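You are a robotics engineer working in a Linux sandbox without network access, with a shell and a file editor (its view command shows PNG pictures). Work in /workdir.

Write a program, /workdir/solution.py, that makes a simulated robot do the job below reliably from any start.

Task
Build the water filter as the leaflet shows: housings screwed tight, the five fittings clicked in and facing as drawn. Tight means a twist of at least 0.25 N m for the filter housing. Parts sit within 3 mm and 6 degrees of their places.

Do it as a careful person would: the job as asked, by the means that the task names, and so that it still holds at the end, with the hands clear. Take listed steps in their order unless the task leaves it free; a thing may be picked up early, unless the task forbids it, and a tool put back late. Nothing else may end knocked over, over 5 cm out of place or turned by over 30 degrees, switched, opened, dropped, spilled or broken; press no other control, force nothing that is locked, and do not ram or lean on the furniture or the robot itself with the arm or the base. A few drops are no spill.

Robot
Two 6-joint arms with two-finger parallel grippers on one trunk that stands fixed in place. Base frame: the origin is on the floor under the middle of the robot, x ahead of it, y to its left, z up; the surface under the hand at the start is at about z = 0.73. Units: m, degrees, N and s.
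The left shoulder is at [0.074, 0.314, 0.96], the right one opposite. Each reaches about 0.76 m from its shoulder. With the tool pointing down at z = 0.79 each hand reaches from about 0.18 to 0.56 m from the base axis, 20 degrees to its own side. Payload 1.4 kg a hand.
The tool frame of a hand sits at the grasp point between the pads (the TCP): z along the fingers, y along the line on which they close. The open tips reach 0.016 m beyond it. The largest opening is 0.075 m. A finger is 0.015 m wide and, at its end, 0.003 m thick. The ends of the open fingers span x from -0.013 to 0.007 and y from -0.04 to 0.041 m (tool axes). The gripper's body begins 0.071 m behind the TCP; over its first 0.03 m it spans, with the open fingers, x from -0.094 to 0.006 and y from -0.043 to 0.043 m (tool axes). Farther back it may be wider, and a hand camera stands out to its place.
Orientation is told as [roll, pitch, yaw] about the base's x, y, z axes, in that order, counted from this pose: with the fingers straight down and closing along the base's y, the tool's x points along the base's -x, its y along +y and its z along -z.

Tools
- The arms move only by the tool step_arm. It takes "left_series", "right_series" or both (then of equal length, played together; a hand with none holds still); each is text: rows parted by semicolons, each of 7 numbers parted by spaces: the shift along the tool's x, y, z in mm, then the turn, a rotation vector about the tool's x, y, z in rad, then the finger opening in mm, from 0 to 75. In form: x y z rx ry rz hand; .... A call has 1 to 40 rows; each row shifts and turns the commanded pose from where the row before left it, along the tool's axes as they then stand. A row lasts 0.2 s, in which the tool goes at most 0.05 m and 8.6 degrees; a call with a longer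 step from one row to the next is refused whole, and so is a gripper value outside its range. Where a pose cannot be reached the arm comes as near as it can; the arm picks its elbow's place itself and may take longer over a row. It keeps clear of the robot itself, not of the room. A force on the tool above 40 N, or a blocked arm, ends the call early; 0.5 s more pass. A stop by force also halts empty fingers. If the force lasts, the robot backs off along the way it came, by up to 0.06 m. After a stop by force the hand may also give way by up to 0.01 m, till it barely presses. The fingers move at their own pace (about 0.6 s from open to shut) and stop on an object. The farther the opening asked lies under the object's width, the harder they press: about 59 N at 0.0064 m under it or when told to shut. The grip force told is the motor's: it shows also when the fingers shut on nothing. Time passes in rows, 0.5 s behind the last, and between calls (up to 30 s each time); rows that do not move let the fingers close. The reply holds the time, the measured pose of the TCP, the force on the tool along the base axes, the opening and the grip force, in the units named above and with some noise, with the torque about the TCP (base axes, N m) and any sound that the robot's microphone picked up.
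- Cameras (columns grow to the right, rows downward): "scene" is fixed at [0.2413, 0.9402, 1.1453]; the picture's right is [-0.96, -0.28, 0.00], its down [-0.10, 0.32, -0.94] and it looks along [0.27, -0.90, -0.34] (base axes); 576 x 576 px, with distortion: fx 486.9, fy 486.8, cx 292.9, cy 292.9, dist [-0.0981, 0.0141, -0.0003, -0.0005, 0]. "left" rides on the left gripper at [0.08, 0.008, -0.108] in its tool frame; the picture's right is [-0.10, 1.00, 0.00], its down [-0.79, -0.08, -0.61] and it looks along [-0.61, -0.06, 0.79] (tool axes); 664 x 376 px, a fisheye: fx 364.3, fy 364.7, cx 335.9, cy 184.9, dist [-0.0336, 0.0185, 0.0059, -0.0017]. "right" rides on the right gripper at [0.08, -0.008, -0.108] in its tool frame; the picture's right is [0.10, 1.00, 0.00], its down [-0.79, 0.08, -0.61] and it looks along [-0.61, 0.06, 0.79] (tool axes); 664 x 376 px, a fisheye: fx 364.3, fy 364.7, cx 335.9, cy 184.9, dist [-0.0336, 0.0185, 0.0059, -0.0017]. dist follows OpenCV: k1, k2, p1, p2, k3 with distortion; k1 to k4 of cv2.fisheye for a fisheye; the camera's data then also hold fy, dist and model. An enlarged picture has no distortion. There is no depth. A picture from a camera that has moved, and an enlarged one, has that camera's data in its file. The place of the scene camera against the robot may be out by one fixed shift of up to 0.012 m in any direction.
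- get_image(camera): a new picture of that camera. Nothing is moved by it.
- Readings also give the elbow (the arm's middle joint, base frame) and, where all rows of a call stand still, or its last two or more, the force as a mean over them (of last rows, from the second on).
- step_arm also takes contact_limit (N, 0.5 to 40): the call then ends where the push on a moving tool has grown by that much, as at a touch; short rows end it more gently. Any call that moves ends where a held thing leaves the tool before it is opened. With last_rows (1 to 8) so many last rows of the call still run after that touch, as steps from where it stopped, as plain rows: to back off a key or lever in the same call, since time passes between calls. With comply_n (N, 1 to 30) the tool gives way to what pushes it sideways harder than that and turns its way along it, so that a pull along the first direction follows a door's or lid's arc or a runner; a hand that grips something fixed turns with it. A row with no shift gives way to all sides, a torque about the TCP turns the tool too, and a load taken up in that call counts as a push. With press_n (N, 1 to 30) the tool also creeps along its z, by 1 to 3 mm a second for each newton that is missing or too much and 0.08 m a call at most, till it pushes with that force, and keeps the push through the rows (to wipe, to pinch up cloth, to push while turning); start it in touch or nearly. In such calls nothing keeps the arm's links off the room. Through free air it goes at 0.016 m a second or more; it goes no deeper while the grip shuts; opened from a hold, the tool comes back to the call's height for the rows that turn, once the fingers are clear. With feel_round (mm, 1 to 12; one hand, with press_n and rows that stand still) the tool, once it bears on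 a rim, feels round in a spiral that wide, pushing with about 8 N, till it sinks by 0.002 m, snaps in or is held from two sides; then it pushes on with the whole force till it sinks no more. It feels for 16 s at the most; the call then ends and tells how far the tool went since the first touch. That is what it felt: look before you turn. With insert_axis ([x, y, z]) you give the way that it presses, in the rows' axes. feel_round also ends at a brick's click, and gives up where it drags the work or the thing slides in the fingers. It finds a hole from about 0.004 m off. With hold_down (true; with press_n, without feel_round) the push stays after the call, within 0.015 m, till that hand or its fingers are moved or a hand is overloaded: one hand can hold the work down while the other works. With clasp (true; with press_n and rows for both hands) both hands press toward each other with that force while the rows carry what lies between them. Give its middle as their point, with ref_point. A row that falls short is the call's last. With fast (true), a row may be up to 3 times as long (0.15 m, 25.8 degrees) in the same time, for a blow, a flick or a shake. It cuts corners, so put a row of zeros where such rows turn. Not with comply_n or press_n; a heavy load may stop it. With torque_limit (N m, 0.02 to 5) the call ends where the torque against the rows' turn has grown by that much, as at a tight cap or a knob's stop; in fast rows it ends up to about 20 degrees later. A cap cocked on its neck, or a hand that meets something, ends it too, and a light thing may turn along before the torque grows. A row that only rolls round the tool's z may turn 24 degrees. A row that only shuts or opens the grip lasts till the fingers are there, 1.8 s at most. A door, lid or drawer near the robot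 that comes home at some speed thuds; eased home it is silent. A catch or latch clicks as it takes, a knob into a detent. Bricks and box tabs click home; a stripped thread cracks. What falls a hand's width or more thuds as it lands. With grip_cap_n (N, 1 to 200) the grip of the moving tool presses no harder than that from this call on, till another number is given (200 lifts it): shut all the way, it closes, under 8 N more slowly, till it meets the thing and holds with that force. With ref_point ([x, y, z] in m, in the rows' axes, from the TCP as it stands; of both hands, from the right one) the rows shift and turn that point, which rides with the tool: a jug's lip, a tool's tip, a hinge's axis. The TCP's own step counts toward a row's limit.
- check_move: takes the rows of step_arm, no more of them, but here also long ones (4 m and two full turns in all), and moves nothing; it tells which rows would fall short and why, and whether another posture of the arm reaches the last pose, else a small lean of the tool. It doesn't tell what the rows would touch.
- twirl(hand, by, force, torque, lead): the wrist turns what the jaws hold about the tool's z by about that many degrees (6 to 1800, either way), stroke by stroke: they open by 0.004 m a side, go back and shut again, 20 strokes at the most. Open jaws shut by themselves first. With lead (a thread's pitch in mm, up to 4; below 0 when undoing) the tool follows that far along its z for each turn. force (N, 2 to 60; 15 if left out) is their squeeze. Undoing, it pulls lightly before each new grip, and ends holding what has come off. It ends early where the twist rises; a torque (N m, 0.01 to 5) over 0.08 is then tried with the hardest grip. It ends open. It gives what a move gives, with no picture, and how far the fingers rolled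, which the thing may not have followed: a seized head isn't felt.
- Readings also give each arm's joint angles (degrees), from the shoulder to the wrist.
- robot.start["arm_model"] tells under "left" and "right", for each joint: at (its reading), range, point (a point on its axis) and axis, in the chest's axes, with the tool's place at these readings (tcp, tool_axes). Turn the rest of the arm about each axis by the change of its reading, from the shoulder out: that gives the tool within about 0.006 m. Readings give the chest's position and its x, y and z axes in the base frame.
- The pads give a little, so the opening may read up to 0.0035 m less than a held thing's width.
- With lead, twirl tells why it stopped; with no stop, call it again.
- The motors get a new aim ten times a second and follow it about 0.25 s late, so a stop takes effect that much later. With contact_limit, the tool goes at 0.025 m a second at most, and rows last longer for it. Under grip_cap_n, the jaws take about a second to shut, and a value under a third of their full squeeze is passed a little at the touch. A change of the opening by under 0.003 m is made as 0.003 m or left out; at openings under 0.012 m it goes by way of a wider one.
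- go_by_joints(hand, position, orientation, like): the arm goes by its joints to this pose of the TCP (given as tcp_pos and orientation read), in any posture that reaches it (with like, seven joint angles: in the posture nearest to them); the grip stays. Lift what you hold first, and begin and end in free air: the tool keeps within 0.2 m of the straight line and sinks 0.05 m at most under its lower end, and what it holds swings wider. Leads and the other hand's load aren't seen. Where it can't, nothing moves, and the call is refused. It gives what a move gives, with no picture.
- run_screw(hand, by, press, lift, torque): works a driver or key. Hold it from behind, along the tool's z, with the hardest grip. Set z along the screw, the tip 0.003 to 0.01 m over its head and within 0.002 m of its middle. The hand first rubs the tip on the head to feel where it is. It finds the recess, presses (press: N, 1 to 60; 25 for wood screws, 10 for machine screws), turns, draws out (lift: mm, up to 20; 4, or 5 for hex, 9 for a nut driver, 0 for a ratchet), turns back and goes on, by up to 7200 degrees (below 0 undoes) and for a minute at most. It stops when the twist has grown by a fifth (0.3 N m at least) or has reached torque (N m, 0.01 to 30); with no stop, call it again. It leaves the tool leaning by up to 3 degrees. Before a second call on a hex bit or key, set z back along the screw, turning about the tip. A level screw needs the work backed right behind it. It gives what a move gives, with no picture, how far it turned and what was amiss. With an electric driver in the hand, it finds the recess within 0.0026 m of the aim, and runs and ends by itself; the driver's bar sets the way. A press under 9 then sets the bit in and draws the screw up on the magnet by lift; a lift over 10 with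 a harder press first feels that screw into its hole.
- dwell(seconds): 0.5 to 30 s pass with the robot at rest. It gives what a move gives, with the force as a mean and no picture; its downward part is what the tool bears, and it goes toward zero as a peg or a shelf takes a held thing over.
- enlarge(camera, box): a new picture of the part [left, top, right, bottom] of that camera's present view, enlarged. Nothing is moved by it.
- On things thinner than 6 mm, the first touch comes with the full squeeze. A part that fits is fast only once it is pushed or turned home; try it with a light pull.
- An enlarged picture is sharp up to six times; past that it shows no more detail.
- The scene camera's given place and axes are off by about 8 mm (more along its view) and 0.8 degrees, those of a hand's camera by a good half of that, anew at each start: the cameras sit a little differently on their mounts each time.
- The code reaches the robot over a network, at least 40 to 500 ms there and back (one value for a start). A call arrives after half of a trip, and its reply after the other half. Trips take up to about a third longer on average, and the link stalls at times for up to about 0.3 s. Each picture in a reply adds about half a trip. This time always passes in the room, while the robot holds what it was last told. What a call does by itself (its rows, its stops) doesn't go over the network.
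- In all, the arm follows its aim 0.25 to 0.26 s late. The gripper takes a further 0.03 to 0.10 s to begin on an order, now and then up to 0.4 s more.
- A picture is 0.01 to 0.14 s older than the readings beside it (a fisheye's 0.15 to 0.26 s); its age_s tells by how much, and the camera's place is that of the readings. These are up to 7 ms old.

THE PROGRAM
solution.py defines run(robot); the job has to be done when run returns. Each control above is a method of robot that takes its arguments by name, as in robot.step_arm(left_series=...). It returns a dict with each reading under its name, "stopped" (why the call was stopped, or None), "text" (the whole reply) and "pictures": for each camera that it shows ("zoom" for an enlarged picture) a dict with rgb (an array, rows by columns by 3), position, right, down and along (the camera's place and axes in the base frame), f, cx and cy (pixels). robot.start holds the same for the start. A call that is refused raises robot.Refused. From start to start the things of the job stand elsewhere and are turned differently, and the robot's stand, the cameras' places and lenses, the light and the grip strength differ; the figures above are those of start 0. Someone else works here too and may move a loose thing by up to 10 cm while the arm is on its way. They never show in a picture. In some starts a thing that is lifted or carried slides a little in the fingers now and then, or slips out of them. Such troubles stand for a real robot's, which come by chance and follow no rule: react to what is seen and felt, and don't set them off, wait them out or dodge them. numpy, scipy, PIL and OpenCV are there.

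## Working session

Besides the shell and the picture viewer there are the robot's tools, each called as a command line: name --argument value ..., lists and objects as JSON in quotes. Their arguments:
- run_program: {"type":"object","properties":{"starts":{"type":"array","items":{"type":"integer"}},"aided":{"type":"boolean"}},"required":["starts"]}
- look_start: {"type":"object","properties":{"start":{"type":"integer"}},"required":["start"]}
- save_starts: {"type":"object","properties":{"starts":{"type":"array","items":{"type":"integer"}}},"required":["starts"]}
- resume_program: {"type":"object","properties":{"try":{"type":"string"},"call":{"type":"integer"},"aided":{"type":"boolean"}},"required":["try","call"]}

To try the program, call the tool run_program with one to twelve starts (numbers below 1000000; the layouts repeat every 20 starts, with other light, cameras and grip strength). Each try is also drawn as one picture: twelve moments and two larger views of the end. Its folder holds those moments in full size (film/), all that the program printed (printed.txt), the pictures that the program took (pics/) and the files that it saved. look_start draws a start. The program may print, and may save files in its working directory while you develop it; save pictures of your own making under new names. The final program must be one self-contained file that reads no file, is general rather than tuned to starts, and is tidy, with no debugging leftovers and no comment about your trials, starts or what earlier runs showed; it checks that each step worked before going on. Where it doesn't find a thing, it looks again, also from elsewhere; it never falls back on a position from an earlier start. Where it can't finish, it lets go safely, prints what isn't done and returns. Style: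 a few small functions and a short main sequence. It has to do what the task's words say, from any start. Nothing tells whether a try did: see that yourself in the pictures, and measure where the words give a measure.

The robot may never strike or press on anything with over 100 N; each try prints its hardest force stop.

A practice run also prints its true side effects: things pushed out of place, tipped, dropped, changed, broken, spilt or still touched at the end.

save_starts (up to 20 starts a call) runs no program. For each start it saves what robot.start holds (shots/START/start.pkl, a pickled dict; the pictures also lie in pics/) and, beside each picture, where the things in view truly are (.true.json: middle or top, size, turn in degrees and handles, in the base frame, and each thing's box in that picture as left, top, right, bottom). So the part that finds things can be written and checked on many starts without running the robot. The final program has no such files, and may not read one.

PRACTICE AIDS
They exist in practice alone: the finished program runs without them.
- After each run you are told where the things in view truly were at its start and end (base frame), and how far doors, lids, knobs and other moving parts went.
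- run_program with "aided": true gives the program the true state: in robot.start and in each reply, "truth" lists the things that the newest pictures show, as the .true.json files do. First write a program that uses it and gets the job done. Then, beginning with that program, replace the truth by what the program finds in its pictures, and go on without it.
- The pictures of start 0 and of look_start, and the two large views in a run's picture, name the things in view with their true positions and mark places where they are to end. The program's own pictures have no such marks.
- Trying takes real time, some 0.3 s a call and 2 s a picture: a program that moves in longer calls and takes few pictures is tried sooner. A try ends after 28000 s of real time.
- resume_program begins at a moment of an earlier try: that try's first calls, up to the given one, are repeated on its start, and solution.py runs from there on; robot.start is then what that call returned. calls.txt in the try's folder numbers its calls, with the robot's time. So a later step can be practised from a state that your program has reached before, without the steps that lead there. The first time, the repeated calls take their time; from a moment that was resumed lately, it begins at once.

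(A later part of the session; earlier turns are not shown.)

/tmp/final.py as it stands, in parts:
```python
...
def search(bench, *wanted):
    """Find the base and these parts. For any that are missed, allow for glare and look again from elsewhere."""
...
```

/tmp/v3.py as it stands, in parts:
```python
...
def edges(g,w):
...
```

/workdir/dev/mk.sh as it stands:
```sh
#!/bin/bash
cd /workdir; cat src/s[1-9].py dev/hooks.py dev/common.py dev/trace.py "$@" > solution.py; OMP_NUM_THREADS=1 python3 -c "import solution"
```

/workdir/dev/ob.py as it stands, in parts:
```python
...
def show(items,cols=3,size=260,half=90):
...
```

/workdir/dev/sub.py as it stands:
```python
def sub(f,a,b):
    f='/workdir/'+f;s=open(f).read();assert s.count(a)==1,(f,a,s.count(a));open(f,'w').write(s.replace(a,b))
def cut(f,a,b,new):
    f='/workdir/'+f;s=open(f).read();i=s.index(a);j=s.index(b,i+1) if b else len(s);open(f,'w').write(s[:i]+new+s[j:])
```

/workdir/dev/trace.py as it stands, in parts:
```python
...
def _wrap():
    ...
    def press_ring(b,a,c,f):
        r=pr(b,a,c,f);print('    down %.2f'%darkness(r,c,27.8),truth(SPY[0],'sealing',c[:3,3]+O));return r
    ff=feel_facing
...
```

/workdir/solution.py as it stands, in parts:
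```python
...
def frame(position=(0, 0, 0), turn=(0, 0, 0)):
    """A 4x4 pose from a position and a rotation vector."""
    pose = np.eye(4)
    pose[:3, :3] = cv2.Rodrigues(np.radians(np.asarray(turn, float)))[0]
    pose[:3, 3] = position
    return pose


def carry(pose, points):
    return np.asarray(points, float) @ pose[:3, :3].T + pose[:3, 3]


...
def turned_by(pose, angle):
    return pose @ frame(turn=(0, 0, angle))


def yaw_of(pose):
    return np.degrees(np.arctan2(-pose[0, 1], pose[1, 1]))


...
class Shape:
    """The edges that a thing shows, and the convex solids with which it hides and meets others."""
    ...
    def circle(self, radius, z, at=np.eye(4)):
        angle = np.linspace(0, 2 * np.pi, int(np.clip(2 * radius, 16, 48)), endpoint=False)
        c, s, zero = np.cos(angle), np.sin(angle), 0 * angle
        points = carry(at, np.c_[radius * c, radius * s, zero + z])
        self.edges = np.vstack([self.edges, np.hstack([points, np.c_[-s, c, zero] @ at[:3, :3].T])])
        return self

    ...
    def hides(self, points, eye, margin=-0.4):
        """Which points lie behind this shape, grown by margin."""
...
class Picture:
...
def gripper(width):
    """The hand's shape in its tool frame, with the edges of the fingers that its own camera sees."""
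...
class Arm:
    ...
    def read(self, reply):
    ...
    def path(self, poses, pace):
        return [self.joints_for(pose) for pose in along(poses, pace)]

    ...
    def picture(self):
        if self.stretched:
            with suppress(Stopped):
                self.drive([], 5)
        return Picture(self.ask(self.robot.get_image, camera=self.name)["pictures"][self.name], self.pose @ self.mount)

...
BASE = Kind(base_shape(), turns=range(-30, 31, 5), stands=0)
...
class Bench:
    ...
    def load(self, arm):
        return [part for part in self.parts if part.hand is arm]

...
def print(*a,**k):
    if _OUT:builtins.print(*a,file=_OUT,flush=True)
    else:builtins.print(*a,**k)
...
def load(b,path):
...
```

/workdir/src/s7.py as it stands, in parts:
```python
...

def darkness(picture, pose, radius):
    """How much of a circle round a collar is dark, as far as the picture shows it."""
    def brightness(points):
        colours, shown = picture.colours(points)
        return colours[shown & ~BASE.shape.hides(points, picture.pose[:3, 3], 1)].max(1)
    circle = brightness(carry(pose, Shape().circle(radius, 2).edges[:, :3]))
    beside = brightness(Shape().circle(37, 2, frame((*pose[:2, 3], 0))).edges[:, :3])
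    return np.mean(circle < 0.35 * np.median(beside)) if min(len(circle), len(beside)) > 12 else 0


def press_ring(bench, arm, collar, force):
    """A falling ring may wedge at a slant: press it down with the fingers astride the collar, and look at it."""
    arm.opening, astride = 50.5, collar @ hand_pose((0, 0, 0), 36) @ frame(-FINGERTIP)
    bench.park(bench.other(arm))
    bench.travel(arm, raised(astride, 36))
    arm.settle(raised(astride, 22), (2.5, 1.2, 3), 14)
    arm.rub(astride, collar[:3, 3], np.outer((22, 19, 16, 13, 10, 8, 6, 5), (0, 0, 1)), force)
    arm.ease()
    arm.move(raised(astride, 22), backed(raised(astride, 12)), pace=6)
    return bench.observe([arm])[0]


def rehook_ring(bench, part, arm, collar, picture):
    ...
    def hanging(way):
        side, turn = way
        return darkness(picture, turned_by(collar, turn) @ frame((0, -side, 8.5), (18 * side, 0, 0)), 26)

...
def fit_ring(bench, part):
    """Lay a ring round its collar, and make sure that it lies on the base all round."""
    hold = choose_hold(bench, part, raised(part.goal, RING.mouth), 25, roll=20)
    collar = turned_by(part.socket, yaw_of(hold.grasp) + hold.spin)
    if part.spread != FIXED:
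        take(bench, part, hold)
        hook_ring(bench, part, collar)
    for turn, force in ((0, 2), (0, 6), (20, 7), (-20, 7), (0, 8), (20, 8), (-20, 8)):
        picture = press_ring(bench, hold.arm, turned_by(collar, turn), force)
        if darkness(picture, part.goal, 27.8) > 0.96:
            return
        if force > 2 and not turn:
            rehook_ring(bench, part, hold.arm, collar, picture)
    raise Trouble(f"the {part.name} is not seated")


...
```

```bash
cd /workdir; export OMP_NUM_THREADS=1; cp solution.py /tmp/oldsol.py; python - <<'E'
exec(open('dev/sub.py').read())
cut('src/s7.py','def darkness(picture, pose, radius):','def press_ring(','''def shade(picture, pose):
    """How bright the picture is where a ring at this pose would show."""
    points = carry(pose, Shape().circle(26.2, 2.6).edges[:, :3])
    colours, shown = picture.colours(points)
    colours = colours[shown & ~BASE.shape.hides(points, picture.pose[:3, 3], 1)]
    return 8 + colours.max(1).mean() if len(colours) > 12 else 255


def wedged(collar, tilt):
    """The pose of a ring that hangs at a slant, with its left wall on the collar's rim (its right, below 0)."""
    return collar @ frame((0, -tilt / 14, 3.5 + 0.31 * abs(tilt)), (tilt, 0, 0))


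def lies_flat(picture, collar):
    """Whether the picture is clearly darker along a seated ring than along any wedged one."""
    slants = [wedged(turned_by(collar, turn), tilt) for turn in range(0, 360, 30) for tilt in (11, 19)]
    return 1.35 * shade(picture, collar) < min(shade(picture, pose) for pose in slants)


''')
sub('src/s7.py','''        return darkness(picture, turned_by(collar, turn) @ frame((0, -side, 8.5), (18 * side, 0, 0)), 26)''','''        return -shade(picture, wedged(turned_by(collar, turn), 17 * side))''')
sub('src/s7.py','if darkness(picture, part.goal, 27.8) > 0.96:','if lies_flat(picture, part.goal):')
sub('dev/trace.py',"print('    down %.2f'%darkness(r,c,27.8)","print('    down %d'%lies_flat(r,c)")
E
cat dev/sub.py; dev/mk.sh; cat > /tmp/d.py <<'E'
import sys;sys.path.insert(0,'dev');sys.path.insert(0,'/tmp')
from ob import *
import oldsol,collections
rows=pickle.load(open('/tmp/rings.pkl','rb'));C=collections.Counter();D=collections.Counter()
for d,T,c,data,pose,ap,w in rows:
    p=Picture(data,pose);p.blockers=[(gripper(round(w)),ap,2)]
    C[T[2]<3.5,bool(lies_flat(p,c))]+=1
    if T[2]>3.5:
        col=turned_by(c,yaw_of(ap));ways=list(itertools.product((1,-1),range(-30,31,15)))
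        a=max(ways,key=lambda w:-shade(p,wedged(turned_by(col,w[1]),17*w[0])))
        b=max(ways,key=lambda w:oldsol.darkness(p,turned_by(col,w[1])@frame((0,-w[0],8.5),(18*w[0],0,0)),26))
        D[a[0]==b[0],abs(a[1]-b[1])]+=1
print(C,D)
E
python /tmp/d.py
```

```text
def sub(f,a,b):
    f='/workdir/'+f;s=open(f).read();assert s.count(a)==1,(f,a,s.count(a));open(f,'w').write(s.replace(a,b))
def cut(f,a,b,new):
    f='/workdir/'+f;s=open(f).read();i=s.index(a);j=s.index(b,i+1) if b else len(s);open(f,'w').write(s[:i]+new+s[j:])
Counter({(True, True): 271, (False, False): 184}) Counter({(True, 0): 135, (True, 15): 17, (False, 60): 16, (True, 60): 8, (True, 30): 5, (False, 15): 1, (False, 30): 1, (False, 0): 1})
```

```bash
cd /workdir; grep -n "STEP\|Trying\|STROKE" runs/054_start84/out.txt | sed -n 10,30p; awk '/STEP tighten_housing/{c++} c==1' runs/054_start84/out.txt | cut -c1-120 | head -170
```

```text
108:STEP fit_on_peg_cap2 call 228 t543 cpu121
117:STEP fit_on_peg_cap3 call 249 t589 cpu124
126:STEP fit_housing_housing1 call 271 t640 cpu126
137:STEP tighten_housing1 call 302 t718 cpu136
138:STROKE left 46 35 -65
167:Trying again: the left arm was held up (stopped in row 7 (left hand): the held thing left the tool; the commanded pose is now the measured one).
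168:STROKE left 46 35 -65
173:Trying again: the left arm was held up (stopped in row 4 (left hand): the held thing left the tool; the commanded pose is now the measured one).
174:STROKE left 46 35 -65
177:Trying again: the left arm was held up (stopped in row 17 (left hand): the held thing left the tool; the commanded pose is now the measured one).
179:STROKE left 46 35 -65
227:STEP fit_housing_housing2 call 536 t1334 cpu143
238:STEP tighten_housing2 call 568 t1415 cpu153
239:STROKE right 58 80 -5
279:STEP fit_housing_housing3 call 685 t1703 cpu155
283:Trying again: the housing 3 has slid in the fingers.
298:STEP tighten_housing3 call 754 t1866 cpu167
299:STROKE right 46 80 -10
329:STEP search_brace call 854 t2117 cpu169
346:STEP fit_brace_brace call 876 t2189 cpu239
356:STEP start_fitting_drain call 903 t2255 cpu248
STEP tighten_housing1 call 302 t718 cpu136
STROKE left 46 35 -65
 305 tighten b0.97 [0.9 0.4 0.6] housing 1 0.69 d[0.0 0.2 -0.2] at[34.5 85.2 12.4 0.6 0.6 60.0] T34,85,78/-31.0/0 0.97 0
    ~ 309 swing -65 [-0.5 -0.8 4.9] M 0.11 w53.9
    ~ 315 swing -65 [-0.5 -0.4 1.8] M 0.14 w54.5
    ~ 320 swing -65 [-0.8 0.2 0.8] M 0.07 w54.2
    ~ 325 swing -65 [-0.8 -0.9 1.1] M 0.06 w54.3
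    ~ 330 swing -65 [-0.5 0.5 1.0] M 0.12 w54.5
    ~ 335 swing -65 [-0.9 0.5 -0.4] M -0.01 w54.1
    ~ 340 swing -65 [-0.9 0.1 0.0] M 0.1 w54.6
    ~ 345 swing -65 [-0.9 -0.1 -0.4] M 0.14 w53.8
    ~ 350 swing -65 [-0.7 -0.2 -0.0] M 0.05 w54.6
    ~ 355 swing 15 [-0.2 0.8 2.6] M 0.08 w53.9
    ~ 356 swing -5 [-0.1 0.2 2.6] M 0.12 w53.9
    ~ 357 swing -25 [-1.0 0.2 1.3] M 0.13 w53.9
    ~ 358 swing -45 [-0.8 -0.3 1.1] M 0.1 w53.9
    ~ 359 swing -65 [-0.4 -0.4 1.5] M 0.13 w53.9
    ~ 364 swing 15 [-0.6 0.7 2.7] M 0.09 w54.4
    ~ 365 swing -5 [-0.9 0.9 2.0] M 0.09 w54.4
    ~ 366 swing -25 [-1.3 0.8 0.8] M 0.1 w54.4
    ~ 367 swing -45 [-1.4 0.1 1.0] M 0.2 w54.4
    ~ 368 swing -65 [1.0 -3.1 1.3] M 0.33 w54.0
    ~ 374 swing 32 [0.9 -0.2 2.0] M 0.14 w53.9
    ~ 375 swing 12 [7.1 2.2 1.3] M 0.3 w54.0
    ~ 376 swing 9 [8.4 1.8 0.9] M 0.22 w53.6
    ~ 377 swing -11 [14.3 -2.8 3.1] M 0.31 w52.3
    ~ 378 swing -14 [14.7 -1.3 3.4] M 0.46 w52.2
    ~ 379 swing -17 [15.1 -2.5 4.9] M 0.35 w52.1
    ~ 380 swing -20 [15.7 -4.5 7.1] M 0.09 w50.7
  # 381 stopped in row 7 (left hand): the held thing left the tool; the comman {'stopped in row 7 (left hand)': 'the hel
Trying again: the left arm was held up (stopped in row 7 (left hand): the held thing left the tool; the commanded pose i
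STROKE left 46 35 -65
 393 tighten b0.97 [1.5 1.4 1.3] housing 1 0.38 d[-0.3 -0.3 1.4] at[34.2 84.9 13.8 0.6 0.6 60.0] T34,86,71/-40.0/0 0.93 
    ~ 397 swing -65 [6.9 -18.1 11.4] M 0.22 w45.1
    ~ 402 swing -65 [7.8 -19.4 12.1] M 0.18 w43.7
  # 404 stopped in row 4 (left hand): the held thing left the tool; the comman {'stopped in row 4 (left hand)': 'the hel
Trying again: the left arm was held up (stopped in row 4 (left hand): the held thing left the tool; the commanded pose i
STROKE left 46 35 -65
 416 tighten b0.96 [0.9 -0.8 0.7] housing 1 0.36 d[-0.1 0.1 2.0] at[34.1 85.0 15.7 0.0 0.6 60.0] T34,86,71/-41.0/0 0.97 
  # 420 stopped in row 17 (left hand): the held thing left the tool; the comma {'stopped in row 17 (left hand)': 'the he
Trying again: the left arm was held up (stopped in row 17 (left hand): the held thing left the tool; the commanded pose 
  # 421 stopped in row 1 (left hand): the held thing left the tool; the comman {'stopped in row 1 (left hand)': 'the hel
STROKE left 46 35 -65
 430 tighten b0.95 [0.7 -1.0 0.7] housing 1 0.43 d[0.1 0.2 1.4] at[34.2 85.2 17.2 -0.4 0.2 60.0] T34,86,71/-42.0/0 0.97 
    ~ 434 swing -65 [4.6 -8.5 3.1] M 0.5 w53.5
    ~ 439 swing -65 [4.4 -8.8 2.5] M 0.26 w53.0
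    ~ 444 swing -65 [7.4 -17.3 11.3] M 0.15 w44.9
    ~ 451 swing -65 [3.6 -5.5 2.5] M 0.29 w53.6
    ~ 456 swing -65 [1.3 1.4 0.5] M 0.27 w54.2
    ~ 462 swing -65 [5.1 -5.4 2.6] M 0.2 w53.7
    ~ 467 swing -65 [4.9 -6.6 0.8] M 0.3 w53.2
    ~ 473 swing -65 [5.8 -7.4 1.0] M 0.43 w52.9
    ~ 478 swing 32 [-1.7 2.1 2.6] M 0.39 w54.5
    ~ 479 swing 12 [0.7 3.8 1.3] M 0.5 w54.3
    ~ 480 swing 9 [2.4 5.2 1.6] M 0.51 w54.5
    ~ 481 swing 6 [0.4 4.5 1.0] M 0.37 w54.5
    ~ 482 swing -14 [5.7 3.7 1.5] M 0.65 w54.4
    ~ 483 swing -17 [6.5 3.9 1.5] M 0.43 w54.2
    ~ 484 swing -20 [6.8 2.3 1.7] M 0.41 w53.8
    ~ 485 swing -40 [5.6 -0.4 1.2] M 0.37 w53.7
    ~ 486 swing -60 [7.4 -8.8 2.9] M 0.29 w51.9
    ~ 487 swing -65 [6.7 -10.8 3.0] M 0.37 w51.5
    ~ 492 swing 15 [0.9 4.2 0.5] M 0.6 w53.9
    ~ 493 swing 12 [0.1 5.9 0.2] M 0.61 w54.2
    ~ 494 swing 9 [-1.4 4.7 0.4] M 0.52 w54.4
    ~ 495 swing 6 [-0.2 4.5 0.5] M 0.55 w54.5
    ~ 496 swing 3 [1.5 4.7 0.7] M 0.42 w54.5
    ~ 497 swing -17 [5.7 4.4 0.7] M 0.58 w54.4
    ~ 498 swing -20 [5.7 2.4 1.0] M 0.44 w53.9
    ~ 499 swing -40 [6.0 -1.5 1.2] M 0.3 w53.3
    ~ 500 swing -60 [5.9 -8.2 2.1] M 0.24 w52.0
    ~ 501 swing -65 [5.2 -10.1 2.7] M 0.29 w51.6
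    ~ 506 swing 15 [-3.7 6.1 1.6] M 0.58 w54.1
    ~ 507 swing 12 [-2.6 5.6 1.2] M 0.52 w54.3
    ~ 508 swing 9 [-1.6 6.6 1.2] M 0.64 w54.4
    ~ 509 swing 6 [-3.0 6.1 1.1] M 0.65 w54.5
    ~ 510 swing 3 [-4.4 5.8 1.2] M 0.6 w54.5
    ~ 511 swing -0 [-2.8 5.8 1.1] M 0.4 w54.3
    ~ 512 swing -20 [-0.2 5.1 0.6] M 0.49 w54.4
    ~ 517 swing 32 [-2.2 4.7 -0.2] M 0.48 w54.4
    ~ 518 swing 29 [-2.1 4.8 -0.4] M 0.65 w54.4
    ~ 519 swing 26 [-3.2 4.1 -0.3] M 0.6 w54.4
    ~ 520 swing 23 [-2.3 5.3 -0.0] M 0.55 w54.2
    ~ 521 swing 20 [-1.4 5.1 -0.4] M 0.43 w53.9
    ~ 522 swing -0 [2.3 4.7 -0.4] M 0.35 w54.2
    ~ 523 swing -20 [7.4 2.7 0.3] M 0.43 w53.6
    ~ 524 swing -40 [11.4 -3.8 0.7] M 0.49 w52.1
    ~ 529 swing 32 [-1.8 5.2 1.3] M 0.52 w54.2
    ~ 530 swing 29 [-1.5 5.2 0.8] M 0.83 w54.3
 535 tighten b0.00 [1.1 -2.4 0.3] housing 1 0.47 d[-0.6 0.3 2.0] at[33.9 85.3 7.0 0.4 -0.6 -0.0] T34,91,71/-49.0/0 0.46 
STEP fit_housing_housing2 call 536 t1334 cpu143
HOLD housing 2 right z 94 lean 62 head -30 spin 80 mark -9.9
 539 seize b0.05 [-0.2 0.1 -1.2] housing 2 0.81 d[-0.3 -0.5 0.1] at[62.3 -210.6 -30.2 0.0 0.5 -0.0] T62,-210,36/-90.0/0 
 546 take b0.00 [0.0 0.0 0.0] housing 2 0.91 d[0.8 -1.0 -1.8] at[50.5 -212.5 -4.2 0.6 3.6 -0.4] T54,-213,61/-90.0/2 w54.
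  eye [-107.3 141.3 155.1]
 550 bring b0.88 [2.6 -5.4 2.2] [-1.3 -11.2 0.8] housing 2 0.88 d[-0.7 0.0 0.8] at[35.5 -6.8 127.0 0.1 0.0 80.0] T32,-2,
 555 bring b0.87 [-0.2 -1.9 -0.3] [0.0 -0.2 0.4] housing 2 0.86 d[-0.4 0.5 1.0] at[32.4 -0.7 37.3 0.9 -1.1 80.9] T30,4,1
 558 enter b0.92 [1.3 -1.1 -0.3] [-0.0 -0.1 0.2] housing 2 0.78 d[-0.2 -0.1 0.2] at[34.6 -0.6 20.9 0.2 -0.0 80.2] T32,5,
    rub 560 [0.1 -1.4 -0.2 0.2 -0.1 -0.4]
    push 563 -5 [-0.2 -0.5 1.5 0.0 0.0 -0.4]
 567 leave b0.00 [0.5 0.3 0.7] housing 2 0.76 d[-0.1 -0.1 0.9] at[34.4 -0.1 12.9 0.1 0.5 80.0] T32,6,78/-12.0/0 w68.3
```

```bash
cd /workdir; ls runs/054_start84; grep -i "tight\|twist\|thread" runs/054_start84/*.txt | grep -v "^runs/054_start84/out.txt\|^runs/054_start84/printed" | head
```

```text
calls.txt
film
film.png
log.pkl
obs.pkl
out.txt
pics
printed.txt
solution.py
state_fit_brace_brace.pkl
state_fit_fitting_drain.pkl
state_fit_fitting_elbow.pkl
state_fit_fitting_gauge.pkl
state_fit_fitting_tap.pkl
state_fit_fitting_valve.pkl
state_fit_housing_housing1.pkl
state_fit_housing_housing2.pkl
state_fit_housing_housing3.pkl
state_fit_on_peg_cap1.pkl
state_fit_on_peg_cap2.pkl
state_fit_on_peg_cap3.pkl
state_fit_on_peg_carboncartridge.pkl
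state_fit_on_peg_resincartridge.pkl
state_fit_on_peg_sedimentcartridge.pkl
state_fit_ring_ring1.pkl
state_fit_ring_ring2.pkl
state_fit_ring_ring3.pkl
state_search_brace.pkl
state_search_housing1.pkl
state_start_fitting_drain.pkl
state_start_fitting_elbow.pkl
state_start_fitting_gauge.pkl
state_start_fitting_tap.pkl
state_start_fitting_valve.pkl
state_tighten_housing1.pkl
state_tighten_housing2.pkl
state_tighten_housing3.pkl
v0007__look_round_l.jpg
v0009__look_round_l.jpg
v0011__look_round_l.jpg
v0013__look_round_l.jpg
v0015__look_round_l.jpg
v0021__look_round_r.jpg
v0023__look_round_r.jpg
v0025__look_round_r.jpg
v0027__look_round_r.jpg
v0029__look_round_r.jpg
v0033_ring_2_seize_l.jpg
v0041_ring_2_take_l.jpg
v0043_ring_2_hook_ring_l.jpg
v0047_ring_2_hook_ring_l.jpg
v0051_ring_2_leave_l.jpg
v0059__press_ring_l.jpg
v0062_ring_3_seize_l.jpg
v0070_ring_3_take_l.jpg
v0072_ring_3_hook_ring_l.jpg
v0080_ring_3_hook_ring_l.jpg
v0084_ring_3_leave_l.jpg
v0091__press_ring_l.jpg
v0094_ring_1_seize_l.jpg
v0101_ring_1_take_l.jpg
v0103_ring_1_hook_ring_l.jpg
v0108_ring_1_hook_ring_l.jpg
v0112_ring_1_leave_l.jpg
v0137__press_ring_l.jpg
v0140_sediment__seize_l.jpg
v0147_sediment__take_l.jpg
v0149_sediment__bring_l.jpg
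v0151_sediment__enter_l.jpg
v0159_sediment__leave_l.jpg
v0162_carbon_ca_seize_l.jpg
v0168_carbon_ca_take_l.jpg
v0170_carbon_ca_bring_l.jpg
v0172_carbon_ca_enter_l.jpg
v0180_carbon_ca_leave_l.jpg
v0183_resin_car_seize_l.jpg
v0192_resin_car_take_l.jpg
v0194_resin_car_bring_l.jpg
v0196_resin_car_enter_l.jpg
v0204_resin_car_leave_l.jpg
v0207_cap_1_seize_l.jpg
v0215_cap_1_take_l.jpg
v0217_cap_1_bring_l.jpg
v0219_cap_1_enter_l.jpg
v0227_cap_1_leave_l.jpg
v0230_cap_2_seize_l.jpg
v0236_cap_2_take_l.jpg
v0238_cap_2_bring_l.jpg
v0240_cap_2_enter_l.jpg
v0248_cap_2_leave_l.jpg
v0251_cap_3_seize_l.jpg
v0257_cap_3_take_l.jpg
v0259_cap_3_bring_l.jpg
v0261_cap_3_enter_l.jpg
v0270_cap_3_leave_l.jpg
v0274_housing_1_seize_r.jpg
v0280_housing_1_take_r.jpg
v0284_housing_1_bring_l.jpg
v0284_housing_1_bring_r.jpg
v0289_housing_1_bring_l.jpg
v0289_housing_1_bring_r.jpg
v0292_housing_1_enter_l.jpg
v0292_housing_1_enter_r.jpg
v0301_housing_1_leave_r.jpg
v0305_housing_1_tighten_l.jpg
v0393_housing_1_tighten_l.jpg
v0416_housing_1_tighten_l.jpg
v0430_housing_1_tighten_l.jpg
v0535_housing_1_tighten_l.jpg
v0539_housing_2_seize_r.jpg
v0546_housing_2_take_r.jpg
v0550_housing_2_bring_l.jpg
v0550_housing_2_bring_r.jpg
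v0555_housing_2_bring_l.jpg
v0555_housing_2_bring_r.jpg
v0558_housing_2_enter_l.jpg
v0558_housing_2_enter_r.jpg
v0567_housing_2_leave_r.jpg
v0571_housing_2_tighten_r.jpg
v0684_housing_2_tighten_r.jpg
v0687_housing_3_seize_r.jpg
v0695_housing_3_take_r.jpg
v0703_housing_3_put_back_r.jpg
v0715_housing_3_leave_r.jpg
v0721_housing_3_seize_r.jpg
v0730_housing_3_take_r.jpg
v0734_housing_3_bring_l.jpg
v0734_housing_3_bring_r.jpg
v0741_housing_3_bring_l.jpg
v0741_housing_3_bring_r.jpg
v0744_housing_3_enter_l.jpg
v0744_housing_3_enter_r.jpg
v0753_housing_3_leave_r.jpg
v0757_housing_3_tighten_r.jpg
v0853_housing_3_tighten_r.jpg
v0857__look_round_l.jpg
v0859__look_round_l.jpg
v0861__look_round_l.jpg
v0863__look_round_l.jpg
v0865__look_round_l.jpg
v0867__look_round_r.jpg
v0869__look_round_r.jpg
v0871__look_round_r.jpg
v0873__look_round_r.jpg
v0875__look_round_r.jpg
v0879_brace_seize_l.jpg
v0886_brace_take_l.jpg
v0890_brace_bring_l.jpg
v0890_brace_bring_r.jpg
v0893_brace_enter_l.jpg
v0893_brace_enter_r.jpg
v0902_brace_leave_l.jpg
v0906_drain_seize_r.jpg
v0913_drain_take_r.jpg
v0917_drain_bring_l.jpg
v0917_drain_bring_r.jpg
v0920_drain_enter_l.jpg
v0920_drain_enter_r.jpg
v0936_drain_leave_r.jpg
v0940_valve_seize_r.jpg
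v0948_valve_take_r.jpg
v0952_valve_bring_l.jpg
v0952_valve_bring_r.jpg
v0955_valve_enter_l.jpg
v0955_valve_enter_r.jpg
v0971_valve_leave_r.jpg
v0975_gauge_seize_l.jpg
v0984_gauge_take_l.jpg
v0988_gauge_bring_l.jpg
v0988_gauge_bring_r.jpg
v0991_gauge_enter_l.jpg
v0991_gauge_enter_r.jpg
v1009_gauge_leave_l.jpg
v1013_elbow_seize_r.jpg
v1021_elbow_take_r.jpg
v1025_elbow_bring_l.jpg
v1025_elbow_bring_r.jpg
v1028_elbow_enter_l.jpg
v1028_elbow_enter_r.jpg
v1042_elbow_enter_l.jpg
v1042_elbow_enter_r.jpg
v1060_elbow_leave_r.jpg
v1064_elbow_seize_l.jpg
v1079_elbow_leave_l.jpg
v1083_tap_seize_r.jpg
v1090_tap_take_r.jpg
v1094_tap_bring_l.jpg
v1094_tap_bring_r.jpg
v1097_tap_enter_l.jpg
v1097_tap_enter_r.jpg
v1107_tap_click_in_l.jpg
v1107_tap_click_in_r.jpg
v1111_tap_click_in_l.jpg
v1111_tap_click_in_r.jpg
v1115_tap_click_in_l.jpg
v1115_tap_click_in_r.jpg
v1121_tap_leave_r.jpg
v1124_tap_seize_r.jpg
v1138_tap_leave_r.jpg
v1140_tap_seize_r.jpg
v1148_tap_leave_r.jpg
```

```bash
cd /workdir; cat > /tmp/t.py <<'E'
import re,glob,sys
import numpy as np
for d in sorted(glob.glob('runs/05[34]_*')):
    L=open(d+'/out.txt').read().split('STEP ')
    for s in L:
        if s.startswith('tighten'):
            rows=re.findall(r'~ (\d+) swing (\S+) \[(\S+) (\S+) (\S+)\] M (\S+) w(\S+)',s)
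            R=np.array(rows,float)
            T=re.findall(r'tighten b.*? T(\S+)',s)
            st=re.search(r'STROKE (.*)',s).group(1)
            idle=np.median(R[:9,5])
            walk=np.hypot(R[:,2],R[:,3])
            k=len(R)
            free=walk[:9].max()
            print(d[-2:],s[15],st,'n',k,'idle %.2f sd%.2f wk%.1f'%(idle,R[:9,5].std(),free),T[-1].split('/')[1],'|',' '.join('%d:%.2f/%.0f'%(r[1],r[5]-idle,w) for r,w in list(zip(R,walk))[-7:]))
E
python /tmp/t.py
```

```text
63 1 left 58 35 -65 n 25 idle 0.08 sd0.03 wk1.8 -39.0 | -65:0.26/3 32:0.15/2 29:0.16/3 26:0.27/4 23:0.23/3 20:0.33/3 17:0.48/4
63 2 right 58 85 -10 n 22 idle 0.08 sd0.03 wk2.1 -10.0 | 45:-0.06/2 25:0.05/2 5:0.02/2 -10:-0.02/2 65:-0.01/1 45:0.05/0 25:0.45/2
63 3 right 46 85 -10 n 23 idle 0.09 sd0.04 wk1.6 -88.0 | 25:-0.03/0 5:-0.02/1 -10:0.03/1 65:-0.02/1 45:-0.03/1 25:0.30/0 22:0.46/0
64 1 left 46 35 -65 n 29 idle 0.09 sd0.03 wk2.2 -39.0 | 23:0.34/1 20:0.34/2 17:0.34/3 32:0.22/2 29:0.19/4 26:0.37/4 23:0.41/4
64 2 right 58 80 -10 n 27 idle 0.09 sd0.03 wk3.2 -85.0 | 40:-0.01/1 20:0.01/1 0:0.00/1 -10:0.02/2 60:0.03/1 40:0.40/2 37:0.46/2
64 3 right 46 75 -10 n 34 idle 0.07 sd0.03 wk2.8 -100.0 | 49:0.39/5 46:0.16/7 43:0.18/9 40:0.19/9 37:0.33/9 72:0.36/1 69:0.42/2
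65 2 left 52 35 -65 n 23 idle 0.07 sd0.04 wk1.2 -38.0 | -25:0.02/1 -45:0.02/1 -65:0.28/2 32:0.22/0 29:0.19/2 26:0.25/1 23:0.45/2
65 1 right 58 80 -10 n 29 idle 0.10 sd0.02 wk4.4 -9.0 | 0:-0.06/4 -10:0.01/3 60:0.14/3 57:0.26/2 54:0.39/3 51:0.38/3 48:0.40/4
65 3 right 46 80 -15 n 22 idle 0.11 sd0.04 wk2.8 -100.0 | 40:-0.01/2 20:-0.03/2 0:-0.03/3 -15:0.00/2 60:-0.04/1 40:0.08/2 20:0.43/2
66 1 left 58 35 -65 n 23 idle 0.06 sd0.03 wk1.6 -39.0 | -25:0.06/0 -45:0.01/0 -65:0.23/3 32:0.17/2 29:0.22/4 26:0.31/4 23:0.43/5
66 2 right 58 80 -10 n 26 idle 0.09 sd0.03 wk2.8 -9.0 | 60:-0.08/1 40:-0.01/1 20:-0.03/1 0:-0.06/1 -10:-0.05/1 60:0.24/2 57:0.46/3
66 3 right 46 80 -10 n 27 idle 0.08 sd0.03 wk2.0 -99.0 | 40:0.01/1 20:0.00/1 0:0.00/2 -10:0.02/2 60:0.22/1 57:0.29/2 54:0.44/1
67 3 left 46 35 -65 n 28 idle 0.08 sd0.04 wk2.0 -39.0 | 9:0.29/10 6:0.38/11 3:0.29/11 0:0.27/10 32:0.25/1 29:0.22/2 26:0.46/2
67 1 right 58 85 -10 n 22 idle 0.05 sd0.03 wk2.8 -10.0 | 45:0.04/1 25:0.05/1 5:0.05/1 -10:0.07/1 65:0.03/0 45:0.08/1 25:0.54/2
67 2 right 46 80 -15 n 25 idle 0.11 sd0.03 wk2.4 -99.0 | -15:-0.05/1 60:-0.05/0 40:0.03/1 20:0.31/1 17:0.19/2 14:0.21/3 11:0.41/4
68 2 left 46 35 -65 n 24 idle 0.08 sd0.02 wk1.2 -39.0 | -45:0.08/1 -65:0.37/1 32:0.18/1 29:0.31/2 26:0.30/3 23:0.34/1 20:0.43/2
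68 1 right 58 85 -10 n 22 idle 0.08 sd0.03 wk2.7 -9.0 | 45:0.02/1 25:0.03/1 5:0.00/1 -10:-0.07/1 65:-0.07/1 45:0.05/1 25:0.48/2
68 3 right 46 80 -10 n 26 idle 0.07 sd0.03 wk1.8 -98.0 | 60:0.04/0 40:-0.02/0 20:0.01/1 0:-0.03/1 -10:0.01/1 60:0.22/1 57:0.44/1
69 1 left 58 35 -65 n 29 idle 0.05 sd0.03 wk1.8 -39.0 | 23:0.35/5 20:0.36/6 17:0.39/8 32:0.24/1 29:0.24/2 26:0.37/3 23:0.48/2
69 2 right 58 85 -10 n 26 idle 0.09 sd0.03 wk2.2 -28.0 | 65:-0.05/1 45:-0.03/1 25:0.17/1 22:0.15/2 19:0.23/3 16:0.38/3 13:0.39/3
69 3 right 46 85 -10 n 22 idle 0.09 sd0.02 wk1.9 -84.0 | 45:0.03/1 25:0.00/1 5:0.00/1 -10:-0.01/1 65:-0.05/1 45:0.00/1 25:0.44/2
70 3 left 52 35 -65 n 29 idle 0.06 sd0.02 wk1.6 -40.0 | 23:0.36/3 20:0.35/3 17:0.34/5 32:0.21/1 29:0.17/2 26:0.33/2 23:0.47/4
70 1 right 58 80 -10 n 27 idle 0.08 sd0.02 wk1.9 -9.0 | 40:0.04/1 20:0.00/1 0:-0.02/1 -10:0.03/1 60:0.18/4 57:0.37/4 54:0.51/3
70 2 right 46 80 -10 n 28 idle 0.08 sd0.02 wk2.6 -99.0 | 20:0.01/1 0:0.02/1 -10:-0.02/2 60:0.20/3 57:0.40/2 54:0.38/4 51:0.49/4
71 3 left 46 35 -65 n 33 idle 0.11 sd0.03 wk1.5 -40.0 | -57:0.20/9 -60:0.23/10 -63:0.21/12 32:0.20/2 29:0.14/3 9:0.27/10 6:0.49/8
71 1 right 58 85 -10 n 39 idle 0.07 sd0.03 wk1.9 -21.0 | 67:0.38/1 82:0.34/1 79:0.24/1 76:0.36/2 73:0.28/1 70:0.34/1 67:0.47/2
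71 2 right 46 85 -15 n 32 idle 0.08 sd0.03 wk2.3 -89.0 | 82:0.22/0 79:0.17/2 76:0.27/1 73:0.12/1 53:0.23/8 50:0.34/9 47:0.44/8
72 2 left 52 35 -65 n 24 idle 0.06 sd0.03 wk1.6 -39.0 | -45:0.01/2 -65:0.33/1 32:0.14/1 29:0.23/2 26:0.30/2 23:0.32/1 20:0.43/1
72 1 right 58 85 -10 n 22 idle 0.08 sd0.03 wk3.8 -14.0 | 45:-0.02/1 25:0.02/1 5:0.00/2 -10:-0.01/2 65:0.01/1 45:0.09/1 25:0.55/3
72 3 right 46 85 -10 n 22 idle 0.12 sd0.03 wk2.3 -98.0 | 45:-0.05/1 25:-0.04/2 5:-0.03/2 -10:-0.05/1 65:-0.05/0 45:0.04/1 25:0.68/1
73 2 left 46 35 -65 n 24 idle 0.09 sd0.04 wk1.7 -39.0 | -45:0.12/1 -65:0.36/3 32:0.40/1 29:0.25/3 26:0.33/4 23:0.40/3 20:0.46/4
73 1 right 58 85 -10 n 22 idle 0.04 sd0.04 wk2.7 -17.0 | 45:0.10/1 25:0.02/2 5:0.07/2 -10:0.04/1 65:0.03/0 45:0.05/0 25:0.61/3
73 3 right 46 85 -10 n 24 idle 0.11 sd0.03 wk1.9 -88.0 | 5:0.02/1 -10:0.05/1 65:-0.09/1 45:-0.04/1 25:0.29/1 22:0.28/1 19:0.48/1
74 3 left 58 35 -65 n 27 idle 0.06 sd0.02 wk1.3 -54.0 | 29:0.29/2 26:0.16/1 23:0.25/2 20:0.18/1 17:0.30/3 32:0.25/1 29:0.40/1
74 1 right 58 85 -10 n 22 idle 0.07 sd0.03 wk3.0 -15.0 | 45:-0.03/1 25:0.09/1 5:0.08/1 -10:0.00/1 65:0.01/0 45:0.08/1 25:0.55/1
74 2 right 46 80 -10 n 27 idle 0.07 sd0.02 wk5.2 -99.0 | 40:-0.02/2 20:0.05/3 0:0.01/4 -10:0.04/4 60:0.24/3 57:0.41/3 54:0.46/2
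75 2 left 58 35 -65 n 24 idle 0.03 sd0.04 wk1.5 -40.0 | -45:0.09/0 -65:0.24/3 32:0.24/1 29:0.17/2 9:0.35/8 6:0.26/9 3:0.52/10
75 1 right 58 90 -10 n 35 idle 0.09 sd0.04 wk3.3 -21.0 | 81:0.23/3 78:0.21/4 75:0.15/3 72:0.15/2 87:0.25/2 84:0.32/2 81:0.42/1
75 3 right 46 85 -15 n 33 idle 0.09 sd0.02 wk1.0 -91.0 | 82:0.28/1 79:0.36/1 76:0.25/1 73:0.29/1 70:0.27/2 67:0.25/3 82:0.43/1
76 3 left 58 35 -65 n 23 idle 0.04 sd0.03 wk2.4 -40.0 | -25:0.06/1 -45:0.09/1 -65:0.33/2 32:0.14/1 12:0.29/7 9:0.32/8 6:0.42/9
76 1 right 58 85 -10 n 22 idle 0.11 sd0.04 wk1.0 -10.0 | 45:0.00/1 25:0.02/2 5:0.03/1 -10:0.01/2 65:0.03/0 45:0.03/0 25:0.50/1
76 2 right 46 80 -15 n 22 idle 0.08 sd0.03 wk1.8 -100.0 | 40:0.02/1 20:0.02/1 0:0.02/1 -15:0.04/2 60:0.01/0 40:0.09/0 20:0.65/2
78 2 left 52 35 -65 n 24 idle 0.06 sd0.02 wk2.1 -40.0 | -45:-0.07/1 -65:0.33/2 32:0.21/1 29:0.25/2 26:0.32/2 23:0.35/3 20:0.44/3
78 1 right 58 85 -10 n 22 idle 0.05 sd0.03 wk2.9 -10.0 | 45:0.05/2 25:0.02/1 5:0.09/1 -10:0.01/1 65:0.05/2 45:0.02/2 25:0.58/1
78 3 right 46 80 -10 n 27 idle 0.10 sd0.02 wk3.7 -99.0 | 40:-0.01/1 20:-0.02/1 0:-0.04/1 -10:0.02/1 60:0.17/2 57:0.38/3 54:0.40/3
79 3 left 58 35 -65 n 48 idle 0.09 sd0.03 wk1.9 -41.0 | -17:0.23/6 -20:0.19/4 32:0.20/3 29:0.18/4 26:0.34/4 23:0.34/5 20:0.43/5
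79 1 right 58 85 -10 n 25 idle 0.09 sd0.03 wk3.2 -23.0 | -10:-0.06/2 65:0.00/1 45:-0.03/1 25:0.31/1 22:0.26/2 19:0.30/1 16:0.51/2
79 2 right 46 85 -10 n 24 idle 0.08 sd0.03 wk2.3 -88.0 | 5:-0.01/2 -10:-0.04/2 65:0.03/1 45:0.04/1 25:0.22/1 22:0.37/2 19:0.42/2
80 2 left 46 35 -65 n 25 idle 0.06 sd0.02 wk3.1 -40.0 | -65:0.28/1 32:0.12/1 12:0.39/1 9:0.23/3 6:0.18/4 3:0.29/3 0:0.46/3
80 1 right 58 85 -10 n 22 idle 0.07 sd0.03 wk1.9 -18.0 | 45:-0.02/0 25:0.02/1 5:0.04/2 -10:0.07/2 65:0.04/2 45:0.03/2 25:0.43/1
80 3 right 46 85 -10 n 23 idle 0.07 sd0.03 wk2.3 -88.0 | 25:0.05/1 5:0.02/2 -10:0.01/2 65:-0.02/2 45:0.06/2 25:0.24/2 22:0.57/2
81 3 left 52 35 -65 n 23 idle 0.06 sd0.03 wk1.8 -39.0 | -25:0.06/1 -45:0.00/0 -65:0.28/2 32:0.20/2 29:0.26/3 26:0.31/4 23:0.43/3
81 1 right 58 80 -10 n 30 idle 0.09 sd0.03 wk1.9 -20.0 | -10:0.04/0 60:0.33/1 57:0.33/1 54:0.32/2 51:0.21/1 48:0.22/2 45:0.43/3
81 2 right 46 75 -15 n 25 idle 0.09 sd0.02 wk2.6 -99.0 | -15:-0.06/2 55:-0.01/0 35:0.04/1 15:0.02/2 -5:0.02/2 -15:-0.03/2 55:0.41/1
83 1 left 58 35 -65 n 28 idle 0.09 sd0.04 wk2.8 -39.0 | 26:0.24/4 23:0.27/4 20:0.39/5 17:0.28/7 32:0.18/1 29:0.29/2 26:0.50/3
83 2 right 58 85 -10 n 22 idle 0.07 sd0.03 wk3.6 -11.0 | 45:0.03/2 25:0.04/2 5:0.02/2 -10:0.04/2 65:0.00/1 45:0.11/2 25:0.51/3
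83 3 right 46 80 -10 n 26 idle 0.11 sd0.03 wk2.8 -98.0 | 60:0.01/1 40:0.00/1 20:-0.03/2 0:0.00/2 -10:-0.01/2 60:0.19/2 57:0.41/2
84 1 left 46 35 -65 n 73 idle 0.10 sd0.05 wk1.2 -49.0 | 23:0.45/6 20:0.33/5 0:0.25/5 -20:0.33/8 -40:0.39/12 32:0.42/6 29:0.73/5
84 2 right 58 80 -5 n 37 idle 0.09 sd0.02 wk5.1 -22.0 | 65:0.33/5 62:0.24/6 77:0.26/1 74:0.11/1 54:0.28/7 51:0.36/9 48:0.42/8
84 3 right 46 80 -10 n 27 idle 0.07 sd0.02 wk4.6 -104.0 | 40:-0.06/2 20:0.00/3 0:0.05/4 -10:0.25/4 77:0.29/2 74:0.32/1 71:0.47/0
85 1 left 52 35 -65 n 30 idle 0.08 sd0.03 wk1.6 -39.0 | 3:0.31/11 0:0.34/11 -3:0.23/12 32:0.11/2 12:0.21/7 9:0.25/8 6:0.52/10
85 2 right 58 80 -10 n 29 idle 0.09 sd0.02 wk2.1 -9.0 | 0:0.01/1 -10:0.01/1 60:0.22/2 57:0.28/3 54:0.39/2 51:0.38/3 48:0.41/4
85 3 right 46 80 -15 n 22 idle 0.11 sd0.02 wk1.9 -100.0 | 40:-0.01/1 20:-0.07/2 0:0.01/1 -15:-0.07/2 60:-0.05/1 40:-0.02/1 20:0.50/2
86 2 left 58 35 -65 n 29 idle 0.07 sd0.02 wk1.9 -40.0 | 23:0.27/2 20:0.38/3 17:0.39/4 32:0.28/2 29:0.21/3 26:0.33/4 23:0.44/5
86 1 right 58 80 -10 n 26 idle 0.06 sd0.02 wk2.8 -8.0 | 60:0.05/1 40:0.03/1 20:-0.02/1 0:0.02/1 -10:0.02/2 60:0.18/1 57:0.47/2
86 3 right 46 80 -10 n 26 idle 0.11 sd0.02 wk1.8 -98.0 | 60:-0.04/0 40:0.01/1 20:-0.03/1 0:0.00/1 -10:0.01/1 60:0.16/2 57:0.39/2
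```

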